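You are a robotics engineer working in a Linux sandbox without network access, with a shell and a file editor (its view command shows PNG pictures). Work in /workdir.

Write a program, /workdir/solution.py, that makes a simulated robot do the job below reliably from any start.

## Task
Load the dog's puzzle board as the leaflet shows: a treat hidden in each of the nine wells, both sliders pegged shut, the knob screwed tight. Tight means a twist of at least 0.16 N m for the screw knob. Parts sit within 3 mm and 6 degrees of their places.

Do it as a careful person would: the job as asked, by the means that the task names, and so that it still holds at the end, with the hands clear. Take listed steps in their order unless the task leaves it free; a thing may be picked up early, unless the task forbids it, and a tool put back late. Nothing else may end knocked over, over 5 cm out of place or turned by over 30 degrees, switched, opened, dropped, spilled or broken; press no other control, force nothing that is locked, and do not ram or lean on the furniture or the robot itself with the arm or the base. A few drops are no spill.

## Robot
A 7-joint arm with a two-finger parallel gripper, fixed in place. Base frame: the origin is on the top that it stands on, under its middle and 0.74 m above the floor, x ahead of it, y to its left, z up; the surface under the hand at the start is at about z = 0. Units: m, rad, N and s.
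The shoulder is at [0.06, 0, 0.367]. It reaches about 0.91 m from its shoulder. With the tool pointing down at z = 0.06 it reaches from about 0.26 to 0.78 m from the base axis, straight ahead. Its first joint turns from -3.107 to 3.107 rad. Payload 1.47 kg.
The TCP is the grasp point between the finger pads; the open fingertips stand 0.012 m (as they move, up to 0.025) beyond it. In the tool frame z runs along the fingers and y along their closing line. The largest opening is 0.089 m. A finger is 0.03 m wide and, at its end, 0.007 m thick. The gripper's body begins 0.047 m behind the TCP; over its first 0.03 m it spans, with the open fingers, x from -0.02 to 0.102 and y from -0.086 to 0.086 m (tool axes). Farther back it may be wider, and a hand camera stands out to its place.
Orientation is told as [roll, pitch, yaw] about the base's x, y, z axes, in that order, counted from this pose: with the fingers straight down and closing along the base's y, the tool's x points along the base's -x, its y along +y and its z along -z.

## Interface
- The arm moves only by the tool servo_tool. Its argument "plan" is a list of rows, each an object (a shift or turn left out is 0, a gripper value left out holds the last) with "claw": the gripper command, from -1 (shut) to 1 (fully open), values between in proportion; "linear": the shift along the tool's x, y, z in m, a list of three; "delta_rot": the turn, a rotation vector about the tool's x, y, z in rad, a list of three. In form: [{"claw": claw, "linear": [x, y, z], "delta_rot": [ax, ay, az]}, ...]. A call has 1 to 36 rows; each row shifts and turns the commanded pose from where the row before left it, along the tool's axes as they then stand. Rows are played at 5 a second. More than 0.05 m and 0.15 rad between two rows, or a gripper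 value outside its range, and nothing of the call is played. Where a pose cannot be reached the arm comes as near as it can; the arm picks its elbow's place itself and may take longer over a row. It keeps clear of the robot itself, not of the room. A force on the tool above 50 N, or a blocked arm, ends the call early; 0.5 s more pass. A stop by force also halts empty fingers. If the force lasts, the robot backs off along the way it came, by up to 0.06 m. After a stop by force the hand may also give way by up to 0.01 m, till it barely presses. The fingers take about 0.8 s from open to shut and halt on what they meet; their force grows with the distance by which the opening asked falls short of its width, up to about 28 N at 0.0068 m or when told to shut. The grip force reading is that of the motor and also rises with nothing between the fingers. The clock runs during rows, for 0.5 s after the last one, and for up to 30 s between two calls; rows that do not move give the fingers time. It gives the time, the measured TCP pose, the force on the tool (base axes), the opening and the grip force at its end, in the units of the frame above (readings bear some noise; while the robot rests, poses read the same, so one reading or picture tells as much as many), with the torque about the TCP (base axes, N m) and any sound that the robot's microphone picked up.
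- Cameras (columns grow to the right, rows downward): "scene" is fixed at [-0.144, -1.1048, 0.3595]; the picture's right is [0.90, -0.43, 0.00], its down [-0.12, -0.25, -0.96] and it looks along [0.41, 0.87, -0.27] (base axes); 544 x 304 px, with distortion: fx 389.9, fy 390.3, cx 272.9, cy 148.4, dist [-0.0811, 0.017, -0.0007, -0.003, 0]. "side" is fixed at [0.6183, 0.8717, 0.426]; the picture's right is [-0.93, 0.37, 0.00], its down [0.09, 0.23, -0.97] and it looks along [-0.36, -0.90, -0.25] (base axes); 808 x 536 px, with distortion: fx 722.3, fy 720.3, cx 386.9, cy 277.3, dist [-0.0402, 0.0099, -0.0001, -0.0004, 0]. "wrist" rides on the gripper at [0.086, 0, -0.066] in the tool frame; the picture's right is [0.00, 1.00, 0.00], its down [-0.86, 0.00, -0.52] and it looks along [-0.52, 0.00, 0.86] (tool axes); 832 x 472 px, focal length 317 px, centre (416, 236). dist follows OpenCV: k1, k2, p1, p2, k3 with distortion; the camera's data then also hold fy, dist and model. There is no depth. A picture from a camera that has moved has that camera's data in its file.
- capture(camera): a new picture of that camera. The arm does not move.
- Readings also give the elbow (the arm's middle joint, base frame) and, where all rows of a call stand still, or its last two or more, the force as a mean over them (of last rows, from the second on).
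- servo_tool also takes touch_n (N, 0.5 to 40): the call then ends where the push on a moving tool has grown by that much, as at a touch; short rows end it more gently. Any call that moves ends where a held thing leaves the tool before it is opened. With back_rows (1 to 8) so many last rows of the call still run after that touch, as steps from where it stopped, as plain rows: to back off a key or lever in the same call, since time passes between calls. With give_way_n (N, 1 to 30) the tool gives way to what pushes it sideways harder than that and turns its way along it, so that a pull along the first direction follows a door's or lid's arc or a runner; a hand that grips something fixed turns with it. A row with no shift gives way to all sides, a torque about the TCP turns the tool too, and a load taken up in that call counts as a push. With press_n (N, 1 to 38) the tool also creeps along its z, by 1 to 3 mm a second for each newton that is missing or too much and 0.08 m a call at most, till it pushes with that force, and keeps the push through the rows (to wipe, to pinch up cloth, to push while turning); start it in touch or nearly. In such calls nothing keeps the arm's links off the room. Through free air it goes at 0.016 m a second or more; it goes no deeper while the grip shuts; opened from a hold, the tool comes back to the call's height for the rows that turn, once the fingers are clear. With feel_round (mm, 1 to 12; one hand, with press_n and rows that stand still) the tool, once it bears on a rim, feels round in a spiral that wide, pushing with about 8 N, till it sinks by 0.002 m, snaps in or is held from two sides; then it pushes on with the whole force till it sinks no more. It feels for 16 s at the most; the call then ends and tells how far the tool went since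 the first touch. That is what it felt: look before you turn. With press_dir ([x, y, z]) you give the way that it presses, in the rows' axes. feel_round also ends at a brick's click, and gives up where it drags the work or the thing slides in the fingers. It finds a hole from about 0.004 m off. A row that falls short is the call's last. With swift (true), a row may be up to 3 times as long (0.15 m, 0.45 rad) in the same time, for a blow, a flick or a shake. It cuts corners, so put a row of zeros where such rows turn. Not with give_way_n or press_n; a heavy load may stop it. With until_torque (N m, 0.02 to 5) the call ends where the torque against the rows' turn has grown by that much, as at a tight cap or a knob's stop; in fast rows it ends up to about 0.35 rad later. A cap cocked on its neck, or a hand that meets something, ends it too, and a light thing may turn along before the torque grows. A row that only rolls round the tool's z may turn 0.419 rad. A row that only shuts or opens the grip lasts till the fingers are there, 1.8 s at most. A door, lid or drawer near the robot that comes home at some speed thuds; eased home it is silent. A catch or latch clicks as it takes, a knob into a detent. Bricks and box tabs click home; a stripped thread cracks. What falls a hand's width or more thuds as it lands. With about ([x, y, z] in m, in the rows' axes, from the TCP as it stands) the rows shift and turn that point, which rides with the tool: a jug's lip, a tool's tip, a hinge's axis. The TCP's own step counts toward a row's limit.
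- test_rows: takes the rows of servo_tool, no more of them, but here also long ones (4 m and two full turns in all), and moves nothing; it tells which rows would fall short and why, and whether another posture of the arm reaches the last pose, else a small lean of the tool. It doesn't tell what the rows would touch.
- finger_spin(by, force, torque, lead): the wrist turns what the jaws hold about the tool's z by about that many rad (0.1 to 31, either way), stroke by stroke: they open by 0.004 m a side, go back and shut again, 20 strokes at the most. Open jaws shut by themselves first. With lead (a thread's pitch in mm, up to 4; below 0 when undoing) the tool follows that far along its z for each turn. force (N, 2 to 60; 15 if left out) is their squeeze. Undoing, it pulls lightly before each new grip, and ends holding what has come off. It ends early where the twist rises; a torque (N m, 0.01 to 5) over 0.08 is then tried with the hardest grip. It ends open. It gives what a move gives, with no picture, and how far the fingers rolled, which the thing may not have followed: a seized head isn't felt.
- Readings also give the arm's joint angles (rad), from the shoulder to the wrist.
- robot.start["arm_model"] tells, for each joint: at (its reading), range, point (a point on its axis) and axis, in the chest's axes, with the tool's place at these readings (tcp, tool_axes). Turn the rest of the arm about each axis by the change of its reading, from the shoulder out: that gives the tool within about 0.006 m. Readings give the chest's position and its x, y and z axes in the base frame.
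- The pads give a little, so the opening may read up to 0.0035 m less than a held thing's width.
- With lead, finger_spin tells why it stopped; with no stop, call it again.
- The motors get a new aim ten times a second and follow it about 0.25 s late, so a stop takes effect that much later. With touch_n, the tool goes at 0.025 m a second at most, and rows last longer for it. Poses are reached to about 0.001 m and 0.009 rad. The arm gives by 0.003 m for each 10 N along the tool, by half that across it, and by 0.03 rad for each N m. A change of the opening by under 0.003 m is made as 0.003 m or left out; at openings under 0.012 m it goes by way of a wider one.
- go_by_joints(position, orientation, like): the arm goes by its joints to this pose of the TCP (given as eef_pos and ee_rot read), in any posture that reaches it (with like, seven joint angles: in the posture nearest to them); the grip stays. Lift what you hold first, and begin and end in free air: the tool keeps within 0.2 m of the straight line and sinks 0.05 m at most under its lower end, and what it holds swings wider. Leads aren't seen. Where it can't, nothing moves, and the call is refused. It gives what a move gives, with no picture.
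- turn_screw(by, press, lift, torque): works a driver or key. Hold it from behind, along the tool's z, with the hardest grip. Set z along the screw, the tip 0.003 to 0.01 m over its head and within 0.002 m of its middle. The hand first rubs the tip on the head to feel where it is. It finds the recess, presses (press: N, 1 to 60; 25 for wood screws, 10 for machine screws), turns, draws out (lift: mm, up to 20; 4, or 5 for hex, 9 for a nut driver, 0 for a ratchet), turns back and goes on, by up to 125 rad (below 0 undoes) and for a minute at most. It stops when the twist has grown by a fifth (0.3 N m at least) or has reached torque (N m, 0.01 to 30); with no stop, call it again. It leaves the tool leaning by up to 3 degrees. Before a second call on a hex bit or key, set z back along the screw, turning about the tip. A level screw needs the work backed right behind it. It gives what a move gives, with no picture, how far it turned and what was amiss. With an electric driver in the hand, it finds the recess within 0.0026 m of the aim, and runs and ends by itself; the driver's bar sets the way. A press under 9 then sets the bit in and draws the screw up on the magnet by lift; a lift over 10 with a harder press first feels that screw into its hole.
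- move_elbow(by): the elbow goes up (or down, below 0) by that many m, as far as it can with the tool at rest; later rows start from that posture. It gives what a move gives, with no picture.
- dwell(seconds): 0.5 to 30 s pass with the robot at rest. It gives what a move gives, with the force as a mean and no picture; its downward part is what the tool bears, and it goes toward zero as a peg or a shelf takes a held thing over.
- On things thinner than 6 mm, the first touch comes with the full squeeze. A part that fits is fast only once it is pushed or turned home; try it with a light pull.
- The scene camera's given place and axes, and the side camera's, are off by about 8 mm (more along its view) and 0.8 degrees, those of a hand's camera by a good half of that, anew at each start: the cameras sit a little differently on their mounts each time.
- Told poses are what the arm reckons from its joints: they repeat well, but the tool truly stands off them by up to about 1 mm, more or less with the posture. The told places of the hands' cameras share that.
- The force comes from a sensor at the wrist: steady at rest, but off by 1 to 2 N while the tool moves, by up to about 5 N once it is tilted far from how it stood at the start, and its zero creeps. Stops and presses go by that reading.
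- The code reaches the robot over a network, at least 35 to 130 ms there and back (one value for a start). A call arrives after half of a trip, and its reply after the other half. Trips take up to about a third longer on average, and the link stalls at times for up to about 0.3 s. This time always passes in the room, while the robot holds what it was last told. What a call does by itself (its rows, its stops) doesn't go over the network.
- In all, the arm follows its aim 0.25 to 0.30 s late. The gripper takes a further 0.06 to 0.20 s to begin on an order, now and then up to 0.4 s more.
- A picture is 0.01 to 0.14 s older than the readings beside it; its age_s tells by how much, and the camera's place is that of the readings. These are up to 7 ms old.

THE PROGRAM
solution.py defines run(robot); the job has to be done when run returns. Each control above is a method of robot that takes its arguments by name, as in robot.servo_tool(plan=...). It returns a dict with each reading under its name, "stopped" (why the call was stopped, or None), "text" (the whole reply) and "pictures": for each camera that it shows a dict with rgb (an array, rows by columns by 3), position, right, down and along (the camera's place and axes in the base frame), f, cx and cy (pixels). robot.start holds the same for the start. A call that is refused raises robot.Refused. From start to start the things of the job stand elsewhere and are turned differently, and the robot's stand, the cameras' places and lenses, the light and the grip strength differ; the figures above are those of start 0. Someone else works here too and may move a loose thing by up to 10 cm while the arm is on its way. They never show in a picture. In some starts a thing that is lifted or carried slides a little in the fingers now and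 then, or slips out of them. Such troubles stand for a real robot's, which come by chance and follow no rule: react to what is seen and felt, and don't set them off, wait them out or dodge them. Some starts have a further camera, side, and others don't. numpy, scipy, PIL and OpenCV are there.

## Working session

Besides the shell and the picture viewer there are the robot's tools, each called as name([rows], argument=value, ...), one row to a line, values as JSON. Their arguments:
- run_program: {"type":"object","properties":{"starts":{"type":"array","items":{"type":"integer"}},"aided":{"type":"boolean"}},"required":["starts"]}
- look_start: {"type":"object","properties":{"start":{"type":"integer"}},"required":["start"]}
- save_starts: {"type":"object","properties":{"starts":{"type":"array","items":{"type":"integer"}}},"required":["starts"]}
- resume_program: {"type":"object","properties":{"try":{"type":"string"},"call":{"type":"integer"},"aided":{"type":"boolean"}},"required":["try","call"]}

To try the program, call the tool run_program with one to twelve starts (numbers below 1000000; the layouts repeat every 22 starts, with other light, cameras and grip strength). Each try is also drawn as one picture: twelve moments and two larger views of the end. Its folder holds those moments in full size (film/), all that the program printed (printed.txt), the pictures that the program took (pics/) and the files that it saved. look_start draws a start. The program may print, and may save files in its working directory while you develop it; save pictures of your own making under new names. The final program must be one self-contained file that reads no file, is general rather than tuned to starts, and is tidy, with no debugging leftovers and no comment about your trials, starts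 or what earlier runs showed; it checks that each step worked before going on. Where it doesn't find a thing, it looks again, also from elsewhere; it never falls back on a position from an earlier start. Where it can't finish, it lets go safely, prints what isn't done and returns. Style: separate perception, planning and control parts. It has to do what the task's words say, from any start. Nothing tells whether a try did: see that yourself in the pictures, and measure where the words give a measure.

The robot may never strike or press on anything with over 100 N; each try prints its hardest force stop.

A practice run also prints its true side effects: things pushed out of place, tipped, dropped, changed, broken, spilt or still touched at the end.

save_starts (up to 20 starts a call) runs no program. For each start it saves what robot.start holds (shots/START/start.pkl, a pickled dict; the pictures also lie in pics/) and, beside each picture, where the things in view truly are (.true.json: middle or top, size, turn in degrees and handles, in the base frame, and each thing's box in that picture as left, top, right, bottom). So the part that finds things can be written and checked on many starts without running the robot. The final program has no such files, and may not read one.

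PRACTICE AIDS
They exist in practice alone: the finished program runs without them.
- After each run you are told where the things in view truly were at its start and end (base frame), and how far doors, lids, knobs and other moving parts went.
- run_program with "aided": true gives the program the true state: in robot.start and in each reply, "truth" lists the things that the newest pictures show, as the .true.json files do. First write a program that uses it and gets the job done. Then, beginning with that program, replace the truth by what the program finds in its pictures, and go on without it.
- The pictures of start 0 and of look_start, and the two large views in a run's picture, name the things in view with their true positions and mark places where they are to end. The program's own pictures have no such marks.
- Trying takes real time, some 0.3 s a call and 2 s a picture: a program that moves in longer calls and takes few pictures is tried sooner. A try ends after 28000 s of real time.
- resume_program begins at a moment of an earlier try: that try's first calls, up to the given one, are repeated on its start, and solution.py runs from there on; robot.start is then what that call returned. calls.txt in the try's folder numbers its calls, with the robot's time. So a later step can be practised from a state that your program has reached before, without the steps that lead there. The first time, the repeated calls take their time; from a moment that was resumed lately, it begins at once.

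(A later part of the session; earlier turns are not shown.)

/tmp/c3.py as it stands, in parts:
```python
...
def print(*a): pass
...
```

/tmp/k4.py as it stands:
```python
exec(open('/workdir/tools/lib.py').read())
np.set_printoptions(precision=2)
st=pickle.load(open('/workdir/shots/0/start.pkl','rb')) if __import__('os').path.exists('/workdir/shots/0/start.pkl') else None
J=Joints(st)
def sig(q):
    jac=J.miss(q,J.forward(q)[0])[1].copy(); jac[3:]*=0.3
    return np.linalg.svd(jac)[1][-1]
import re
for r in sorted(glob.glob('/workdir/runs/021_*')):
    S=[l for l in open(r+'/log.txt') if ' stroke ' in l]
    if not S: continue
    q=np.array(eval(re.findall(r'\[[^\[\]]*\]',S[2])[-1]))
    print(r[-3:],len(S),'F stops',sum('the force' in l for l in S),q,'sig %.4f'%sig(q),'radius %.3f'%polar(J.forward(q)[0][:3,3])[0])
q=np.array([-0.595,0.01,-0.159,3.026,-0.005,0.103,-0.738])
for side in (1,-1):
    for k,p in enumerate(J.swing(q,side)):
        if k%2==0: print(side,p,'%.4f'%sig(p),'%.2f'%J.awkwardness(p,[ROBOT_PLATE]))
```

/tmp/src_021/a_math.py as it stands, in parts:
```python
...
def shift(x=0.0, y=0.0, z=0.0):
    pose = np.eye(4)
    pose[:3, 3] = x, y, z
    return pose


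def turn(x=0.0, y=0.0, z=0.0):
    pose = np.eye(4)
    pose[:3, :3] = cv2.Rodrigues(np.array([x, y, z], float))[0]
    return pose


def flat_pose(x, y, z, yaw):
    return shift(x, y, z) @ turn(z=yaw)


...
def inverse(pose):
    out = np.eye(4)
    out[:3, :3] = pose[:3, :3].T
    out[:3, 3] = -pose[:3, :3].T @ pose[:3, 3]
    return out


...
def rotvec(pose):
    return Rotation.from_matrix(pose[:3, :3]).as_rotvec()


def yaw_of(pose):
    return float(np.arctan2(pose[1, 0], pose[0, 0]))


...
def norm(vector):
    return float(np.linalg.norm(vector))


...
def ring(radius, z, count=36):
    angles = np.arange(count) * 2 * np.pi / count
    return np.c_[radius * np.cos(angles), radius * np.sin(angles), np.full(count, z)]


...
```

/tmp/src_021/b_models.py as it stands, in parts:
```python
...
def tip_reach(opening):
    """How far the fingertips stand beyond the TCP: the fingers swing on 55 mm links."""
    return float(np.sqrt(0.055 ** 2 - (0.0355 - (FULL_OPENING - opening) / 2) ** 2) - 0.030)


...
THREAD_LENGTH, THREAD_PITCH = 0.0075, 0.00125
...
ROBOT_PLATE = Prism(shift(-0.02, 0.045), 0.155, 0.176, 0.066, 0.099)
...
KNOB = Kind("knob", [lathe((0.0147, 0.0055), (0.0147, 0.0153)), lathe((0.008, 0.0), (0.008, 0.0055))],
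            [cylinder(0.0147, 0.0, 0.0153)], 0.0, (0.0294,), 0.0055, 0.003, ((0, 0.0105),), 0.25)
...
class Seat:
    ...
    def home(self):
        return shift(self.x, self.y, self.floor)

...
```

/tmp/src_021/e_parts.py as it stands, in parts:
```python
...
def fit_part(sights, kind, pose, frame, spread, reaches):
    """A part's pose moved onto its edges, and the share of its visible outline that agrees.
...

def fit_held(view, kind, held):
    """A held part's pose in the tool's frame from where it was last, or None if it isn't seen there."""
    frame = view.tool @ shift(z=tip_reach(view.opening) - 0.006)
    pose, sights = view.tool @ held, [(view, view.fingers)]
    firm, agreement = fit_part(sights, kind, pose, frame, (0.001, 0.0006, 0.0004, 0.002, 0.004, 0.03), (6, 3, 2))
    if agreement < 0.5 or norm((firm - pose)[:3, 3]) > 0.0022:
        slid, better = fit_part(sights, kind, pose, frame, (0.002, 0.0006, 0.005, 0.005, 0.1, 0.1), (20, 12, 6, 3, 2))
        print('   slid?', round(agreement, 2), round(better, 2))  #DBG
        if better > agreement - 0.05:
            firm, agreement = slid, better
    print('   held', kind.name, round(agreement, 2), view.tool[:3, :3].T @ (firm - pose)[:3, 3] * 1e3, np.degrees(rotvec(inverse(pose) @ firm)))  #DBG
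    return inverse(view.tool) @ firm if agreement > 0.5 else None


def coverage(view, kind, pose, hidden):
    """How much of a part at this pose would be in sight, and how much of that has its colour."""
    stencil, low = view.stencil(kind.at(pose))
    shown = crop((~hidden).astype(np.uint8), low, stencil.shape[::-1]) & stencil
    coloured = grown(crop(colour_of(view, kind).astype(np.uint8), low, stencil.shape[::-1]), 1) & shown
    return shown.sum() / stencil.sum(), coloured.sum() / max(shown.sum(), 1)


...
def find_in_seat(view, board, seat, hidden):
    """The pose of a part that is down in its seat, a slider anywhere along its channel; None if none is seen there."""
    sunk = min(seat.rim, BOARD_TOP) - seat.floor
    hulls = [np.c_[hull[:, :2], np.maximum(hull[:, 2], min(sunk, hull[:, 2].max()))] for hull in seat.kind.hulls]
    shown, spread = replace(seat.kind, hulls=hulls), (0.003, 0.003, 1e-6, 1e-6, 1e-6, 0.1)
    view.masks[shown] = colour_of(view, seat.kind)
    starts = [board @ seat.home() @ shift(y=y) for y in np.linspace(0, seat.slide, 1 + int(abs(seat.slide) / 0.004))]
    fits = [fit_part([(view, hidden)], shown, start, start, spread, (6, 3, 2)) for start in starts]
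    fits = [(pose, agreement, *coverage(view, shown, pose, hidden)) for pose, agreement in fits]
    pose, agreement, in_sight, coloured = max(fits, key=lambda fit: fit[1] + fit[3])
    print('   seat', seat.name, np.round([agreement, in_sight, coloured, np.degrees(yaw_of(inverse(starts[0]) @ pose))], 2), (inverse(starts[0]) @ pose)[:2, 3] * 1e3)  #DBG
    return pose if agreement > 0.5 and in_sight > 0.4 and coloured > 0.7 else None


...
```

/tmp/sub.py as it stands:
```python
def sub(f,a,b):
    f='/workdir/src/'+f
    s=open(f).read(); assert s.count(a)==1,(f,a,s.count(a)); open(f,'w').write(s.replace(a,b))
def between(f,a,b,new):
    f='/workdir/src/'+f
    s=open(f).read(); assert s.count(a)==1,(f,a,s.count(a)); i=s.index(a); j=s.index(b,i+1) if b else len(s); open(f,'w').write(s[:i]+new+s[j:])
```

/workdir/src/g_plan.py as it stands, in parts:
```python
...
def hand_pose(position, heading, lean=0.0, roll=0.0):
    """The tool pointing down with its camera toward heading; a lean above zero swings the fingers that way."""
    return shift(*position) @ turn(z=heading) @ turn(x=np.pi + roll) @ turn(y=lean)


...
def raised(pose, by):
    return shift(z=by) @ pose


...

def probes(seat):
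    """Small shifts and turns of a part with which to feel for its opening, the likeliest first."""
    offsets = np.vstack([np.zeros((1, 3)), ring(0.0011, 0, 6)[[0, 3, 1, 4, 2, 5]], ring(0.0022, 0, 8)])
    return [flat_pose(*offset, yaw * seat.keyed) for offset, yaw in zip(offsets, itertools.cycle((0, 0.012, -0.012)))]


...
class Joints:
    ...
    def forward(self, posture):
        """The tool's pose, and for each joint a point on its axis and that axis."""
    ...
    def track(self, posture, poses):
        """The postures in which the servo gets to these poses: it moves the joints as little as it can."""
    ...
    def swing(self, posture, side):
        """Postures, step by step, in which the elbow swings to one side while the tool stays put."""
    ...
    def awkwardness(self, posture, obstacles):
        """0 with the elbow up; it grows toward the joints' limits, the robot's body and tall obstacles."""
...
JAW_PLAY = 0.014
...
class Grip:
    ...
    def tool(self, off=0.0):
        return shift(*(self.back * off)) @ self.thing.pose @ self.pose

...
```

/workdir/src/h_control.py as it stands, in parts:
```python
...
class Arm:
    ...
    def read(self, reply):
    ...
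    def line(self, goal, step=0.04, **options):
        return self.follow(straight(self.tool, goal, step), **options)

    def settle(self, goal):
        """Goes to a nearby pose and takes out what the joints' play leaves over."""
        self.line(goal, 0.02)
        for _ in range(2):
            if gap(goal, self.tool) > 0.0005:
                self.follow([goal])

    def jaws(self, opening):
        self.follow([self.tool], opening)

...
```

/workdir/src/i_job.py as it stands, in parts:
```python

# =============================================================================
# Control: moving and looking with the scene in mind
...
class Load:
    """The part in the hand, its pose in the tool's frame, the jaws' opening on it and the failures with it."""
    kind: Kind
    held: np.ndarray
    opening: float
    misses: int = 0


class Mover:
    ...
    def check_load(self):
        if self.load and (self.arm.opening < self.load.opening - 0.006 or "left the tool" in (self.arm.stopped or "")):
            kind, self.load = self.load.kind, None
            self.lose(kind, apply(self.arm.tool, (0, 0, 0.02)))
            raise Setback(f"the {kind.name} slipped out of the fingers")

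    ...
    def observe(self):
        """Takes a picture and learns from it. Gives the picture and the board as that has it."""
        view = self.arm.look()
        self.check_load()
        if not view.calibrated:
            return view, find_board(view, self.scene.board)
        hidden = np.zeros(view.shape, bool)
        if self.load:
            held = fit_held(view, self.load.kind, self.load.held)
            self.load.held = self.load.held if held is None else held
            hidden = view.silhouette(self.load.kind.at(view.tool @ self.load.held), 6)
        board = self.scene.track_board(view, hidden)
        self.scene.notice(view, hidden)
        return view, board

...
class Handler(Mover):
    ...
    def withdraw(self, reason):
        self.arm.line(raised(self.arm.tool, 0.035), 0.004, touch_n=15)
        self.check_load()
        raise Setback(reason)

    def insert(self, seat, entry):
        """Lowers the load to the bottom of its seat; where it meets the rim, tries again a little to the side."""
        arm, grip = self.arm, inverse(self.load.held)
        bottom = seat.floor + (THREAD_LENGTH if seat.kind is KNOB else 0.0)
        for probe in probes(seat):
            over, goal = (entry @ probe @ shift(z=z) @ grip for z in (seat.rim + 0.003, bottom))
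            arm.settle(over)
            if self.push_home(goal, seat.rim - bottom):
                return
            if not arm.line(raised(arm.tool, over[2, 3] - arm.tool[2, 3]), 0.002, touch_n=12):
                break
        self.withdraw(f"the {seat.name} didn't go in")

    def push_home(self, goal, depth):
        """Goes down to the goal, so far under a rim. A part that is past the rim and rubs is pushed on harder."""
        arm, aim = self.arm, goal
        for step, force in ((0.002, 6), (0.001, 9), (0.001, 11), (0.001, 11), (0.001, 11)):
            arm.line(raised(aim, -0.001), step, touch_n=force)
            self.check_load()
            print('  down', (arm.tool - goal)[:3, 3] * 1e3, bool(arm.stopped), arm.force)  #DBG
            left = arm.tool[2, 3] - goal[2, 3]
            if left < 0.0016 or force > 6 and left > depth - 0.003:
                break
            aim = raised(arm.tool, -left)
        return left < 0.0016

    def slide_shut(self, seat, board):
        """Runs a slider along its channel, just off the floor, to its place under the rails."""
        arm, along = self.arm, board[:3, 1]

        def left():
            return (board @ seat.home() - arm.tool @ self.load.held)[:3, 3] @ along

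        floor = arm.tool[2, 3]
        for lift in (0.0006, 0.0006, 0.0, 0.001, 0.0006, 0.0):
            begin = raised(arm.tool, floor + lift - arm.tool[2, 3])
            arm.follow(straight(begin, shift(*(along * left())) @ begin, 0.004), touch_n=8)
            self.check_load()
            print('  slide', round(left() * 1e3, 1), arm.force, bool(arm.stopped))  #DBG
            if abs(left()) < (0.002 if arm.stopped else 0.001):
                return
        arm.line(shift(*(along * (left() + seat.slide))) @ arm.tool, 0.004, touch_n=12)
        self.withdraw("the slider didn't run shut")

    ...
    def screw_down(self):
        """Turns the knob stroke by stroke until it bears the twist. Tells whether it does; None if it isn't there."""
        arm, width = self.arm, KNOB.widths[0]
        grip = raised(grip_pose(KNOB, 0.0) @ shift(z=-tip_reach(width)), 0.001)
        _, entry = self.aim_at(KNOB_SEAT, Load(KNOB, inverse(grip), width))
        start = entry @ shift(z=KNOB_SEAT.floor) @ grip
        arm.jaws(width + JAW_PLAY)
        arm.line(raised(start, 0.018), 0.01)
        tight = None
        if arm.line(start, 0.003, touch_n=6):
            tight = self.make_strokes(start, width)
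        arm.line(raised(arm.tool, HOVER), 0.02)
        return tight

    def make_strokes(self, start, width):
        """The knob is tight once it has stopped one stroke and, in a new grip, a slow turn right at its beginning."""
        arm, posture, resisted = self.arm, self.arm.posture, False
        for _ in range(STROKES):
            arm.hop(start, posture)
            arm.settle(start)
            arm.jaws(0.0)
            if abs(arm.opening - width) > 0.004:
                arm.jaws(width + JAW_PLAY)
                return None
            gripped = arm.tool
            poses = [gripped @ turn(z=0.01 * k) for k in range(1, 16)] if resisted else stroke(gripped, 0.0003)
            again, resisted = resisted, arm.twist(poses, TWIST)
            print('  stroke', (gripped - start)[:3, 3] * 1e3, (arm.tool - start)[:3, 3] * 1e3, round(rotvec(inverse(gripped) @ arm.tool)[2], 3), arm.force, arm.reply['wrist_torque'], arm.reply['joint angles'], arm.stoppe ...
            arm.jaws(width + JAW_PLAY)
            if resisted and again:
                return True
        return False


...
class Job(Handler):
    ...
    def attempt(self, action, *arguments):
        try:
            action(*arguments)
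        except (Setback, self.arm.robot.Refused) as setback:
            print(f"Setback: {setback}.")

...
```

```bash
cd /workdir && cat >> /tmp/k4.py <<'E'
print()
q=np.array([0.74,-0.1,-0.65,3.15,-0.72,0.1,-0.26])
q=next(J.track(q,[hand_pose((0.242,0.070,0.080),yaw_of(J.forward(q)[0]@turn(x=np.pi)))]))
for side in (1,-1):
    for k,p in enumerate(J.swing(q,side)):
        if k%2==0: print(side,p,'%.4f'%sig(p),'%.2f'%J.awkwardness(p,[ROBOT_PLATE]))
print(J.limits)
E
python3 /tmp/k4.py | tail -34
```

```text
-1 [ 1.16  1.31 -1.4   2.89  1.67  1.28 -1.71] 0.1050 1.70

1 [ 0.67 -0.09 -0.55  3.16 -0.65  0.08 -0.3 ] 0.0254 5.72
1 [ 0.53 -0.1  -0.36  3.17 -0.5   0.07 -0.4 ] 0.0230 8.95
1 [ 0.43 -0.1  -0.19  3.18 -0.31  0.06 -0.52] 0.0231 12.50
1 [ 0.38 -0.1  -0.05  3.19 -0.08  0.06 -0.65] 0.0252 14.80
1 [ 0.34 -0.1   0.08  3.19  0.14  0.06 -0.79] 0.0247 14.47
1 [ 0.28 -0.1   0.23  3.18  0.36  0.06 -0.92] 0.0228 11.74
1 [ 0.17 -0.1   0.41  3.17  0.54  0.07 -1.03] 0.0234 8.69
1 [ 0.03 -0.09  0.6   3.15  0.68  0.08 -1.13] 0.0263 8.99
1 [-0.14 -0.1   0.81  3.14  0.8   0.1  -1.2 ] 0.0293 13.60
1 [-0.31 -0.11  1.01  3.13  0.91  0.12 -1.28] 0.0306 22.49
1 [-0.48 -0.13  1.22  3.11  1.02  0.14 -1.36] 0.0283 35.45
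1 [-0.64 -0.17  1.41  3.09  1.15  0.19 -1.45] 0.0239 51.30
1 [-0.73 -0.28  1.55  3.07  1.3   0.29 -1.55] 0.0235 65.12
1 [-0.75 -0.45  1.62  3.05  1.44  0.45 -1.62] 0.0336 72.44
1 [-0.73 -0.65  1.65  3.05  1.53  0.65 -1.64] 0.0484 76.42
-1 [ 0.83 -0.1  -0.75  3.14 -0.77  0.09 -0.22] 0.0286 3.38
-1 [ 1.   -0.1  -0.96  3.13 -0.88  0.11 -0.15] 0.0305 1.89
-1 [ 1.17 -0.12 -1.16  3.12 -0.99  0.13 -0.07] 0.0292 1.26
-1 [ 1.33 -0.16 -1.36  3.1  -1.11  0.17  0.01] 0.0250 1.59
-1 [ 1.45 -0.24 -1.52  3.08 -1.26  0.25  0.11] 0.0225 2.01
-1 [ 1.48 -0.4  -1.61  3.06 -1.4   0.4   0.2 ] 0.0301 2.27
-1 [ 1.47 -0.59 -1.65  3.05 -1.51  0.59  0.23] 0.0443 2.39
-1 [ 1.44 -0.8  -1.68  3.05 -1.58  0.79  0.24] 0.0591 2.48
-1 [ 1.41 -1.01 -1.71  3.05 -1.65  1.    0.23] 0.0718 2.59
-1 [ 1.37 -1.21 -1.74  3.05 -1.71  1.2   0.21] 0.0787 2.73
-1 [ 1.33 -1.41 -1.79  3.06 -1.78  1.4   0.18] 0.0763 2.92
-1 [ 1.27 -1.61 -1.85  3.07 -1.85  1.59  0.13] 0.0700 3.18
-1 [ 1.2  -1.8  -1.92  3.08 -1.94  1.78  0.08] 0.0631 3.55
-1 [ 1.12 -1.96 -2.02  3.1  -2.04  1.95  0.01] 0.0575 7.01
-1 [ 1.02 -2.11 -2.14  3.12 -2.16  2.09 -0.08] 0.0541 16.85
[[-3.05 -2.02 -3.05 -0.05 -3.05 -1.66 -3.05]
 [ 3.05  2.06  3.05  3.16  3.05  3.11  3.05]]
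```

```bash
cd /workdir && grep -E "   seat " runs/02[01]_*/log.txt | sed 's/runs.//; s/.log.txt:/ /' | tr -d '[]' | awk '$6>0.5 && $7>0.4 && $8>0.7 && $6+$8<1.6 {print $1,$3,$5,$6,$7,$8,$6+$8,$10,$11}' | sort -k7 -n | head -40
```

```text
021_start130 p73 block 0.51 1. 0.78 1.29 0.367 -4.725
021_start130 p76 block 0.54 1. 0.76 1.3 -0.43 -0.564
021_start130 p58 block 0.58 1. 0.76 1.34 -0.366 -0.334
020_start119 p54 knob 0.65 1. 0.76 1.41 0. 
021_start117 p121 peg 0.72 1. 0.75 1.47 0.251 -0.371
021_start120 p71 block 0.8 1. 0.75 1.55 -0.107 -0.891
020_start110 p58 slider 0.57 0.78 0.99 1.56 2.75 
020_start110 p99 slider 0.57 0.69 0.99 1.56 3.94 
020_start128 p76 slider 0.56 0.73 1. 1.56 0.41 
020_start113 p47 slider 0.62 0.74 0.95 1.57 0.26 
020_start126 p68 slider 0.59 0.75 0.98 1.57 7.63 
```

```bash
cd /workdir && cat > /tmp/e1.py <<'E'
exec(open('/tmp/sub.py').read())
between('e_parts.py','def fit_held(','def coverage(','''def fit_held(view, kind, held, bumped):
    """A held part's pose in the tool's frame from where it was last, or None if it isn't seen there.

    It may sit firmly, have slid down the fingers or have tipped, which is likely only if it has bumped into something.
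    """
    frame = view.tool @ shift(z=tip_reach(view.opening) - 0.006)
    firm = (0.001, 0.0006, 0.0004, 0.002, 0.004, 0.03), (6, 3, 2), 0.0
    slid = (0.0005, 0.0006, 0.004, 0.002, 0.004, 0.03), (14, 8, 5, 3, 2), 0.17
    tipped = (0.002, 0.0006, 0.005, 0.005, 0.1, 0.1), (20, 12, 6, 3, 2), 0.22 if bumped else 0.45
    best, best_score = None, 0.0
    for spread, reaches, doubt in (firm, slid, tipped):
        pose, agreement = fit_part([(view, view.fingers)], kind, view.tool @ held, frame, spread, reaches)
        if agreement > 0.5 and agreement - doubt > best_score:
            best, best_score = inverse(view.tool) @ pose, agreement - doubt
            print('   held', kind.name, doubt, round(agreement, 2), (best - held)[:3, 3] * 1e3, np.degrees(rotvec(inverse(held) @ best)))  #DBG
    return best


''')
sub('e_parts.py',"return pose if agreement > 0.5 and in_sight > 0.4 and coloured > 0.7 else None","return pose if in_sight > 0.4 and coloured > 0.7 and agreement > max(0.5, 1.45 - coloured) else None")
sub('i_job.py','''    opening: float
    misses: int = 0
''','''    opening: float
    misses: int = 0
    bumped: bool = False
''')
sub('i_job.py',"fit_held(view, self.load.kind, self.load.held)","fit_held(view, self.load.kind, self.load.held, self.load.bumped)")
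between('i_job.py','    def insert(self','    def slide_shut(','''    def insert(self, seat, entry):
        """Lowers the load to the bottom of its seat; where it meets the rim, looks at it and tries a little aside."""
        arm, load, aimed = self.arm, self.load, self.load.held
        bottom = seat.floor + (THREAD_LENGTH if seat.kind is KNOB else 0.0)
        for probe in probes(seat, 0.0011 * load.misses):
            over, goal = (entry @ probe @ shift(z=z) @ inverse(load.held) for z in (seat.rim + 0.005, bottom))
            arm.settle(over)
            if self.push_home(goal, seat.rim - bottom):
                return
            load.bumped = True
            if not arm.line(raised(arm.tool, over[2, 3] + 0.003 - arm.tool[2, 3]), 0.002, touch_n=12):
                break
            self.observe()
            if norm(rotvec(inverse(aimed) @ load.held)) > 0.06:
                break
        self.withdraw(f"the {seat.name} didn't go in")

    def push_home(self, goal, depth):
        """Goes down to the goal, so far under a rim. A part that is past the rim and rubs is pushed on harder.

        One that stops firmly a little early, well past the rim, hangs lower in the fingers than it seemed and is home.
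        """
        arm, aim = self.arm, goal
        for step, force in ((0.002, 6), (0.001, 9), (0.001, 11), (0.001, 11), (0.001, 11)):
            arm.line(raised(aim, -0.001), step, touch_n=force)
            self.check_load()
            print('  down', (arm.tool - goal)[:3, 3] * 1e3, bool(arm.stopped), arm.force)  #DBG
            left = arm.tool[2, 3] - goal[2, 3]
            if left < 0.0016 or force > 6 and left > depth - 0.003:
                break
            aim = raised(arm.tool, -left)
        return left < np.clip(depth - 0.0045, 0.0016, 0.005)

''')
sub('i_job.py',"(0.0006, 0.0006, 0.0, 0.001, 0.0006, 0.0)","(0.0006, 0.0006, 0.0, 0.001, -0.001, 0.0)")
between('g_plan.py','def probes(','# ======','''def probes(seat, radius):
    """Small shifts and turns of a part with which to feel for its opening, the likeliest first."""
    offsets = np.vstack([np.zeros((1, 3)), ring(radius, 0, 6)[[0, 3, 1, 4, 2, 5]]])
    return [flat_pose(*offset, yaw * seat.keyed) for offset, yaw in zip(offsets, itertools.cycle((0, 0.012, -0.012)))]


''')
sub('i_job.py','''        """The knob is tight once it has stopped one stroke and, in a new grip, a slow turn right at its beginning."""
        arm, posture, resisted = self.arm, self.arm.posture, False
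''','''        """The knob is tight once it has stopped one stroke and, in a new grip, a slow turn right at its beginning.

        Strokes that a sideways force stops show that the hand is off the knob's axis; a few of them end the attempt.
        """
        arm, posture, resisted, hindered = self.arm, self.arm.posture, False, 0
''')
sub('i_job.py','''            arm.jaws(width + JAW_PLAY)
            if resisted and again:
                return True
        return False
''','''            hindered += bool(arm.stopped) and not resisted
            arm.jaws(width + JAW_PLAY)
            if resisted and again:
                return True
            if hindered > 2:
                break
        return False
''')
E
python3 /tmp/e1.py && bash tools/build.sh && cat dev.py | wc -c
```

```text
2536 solution.py
0
```

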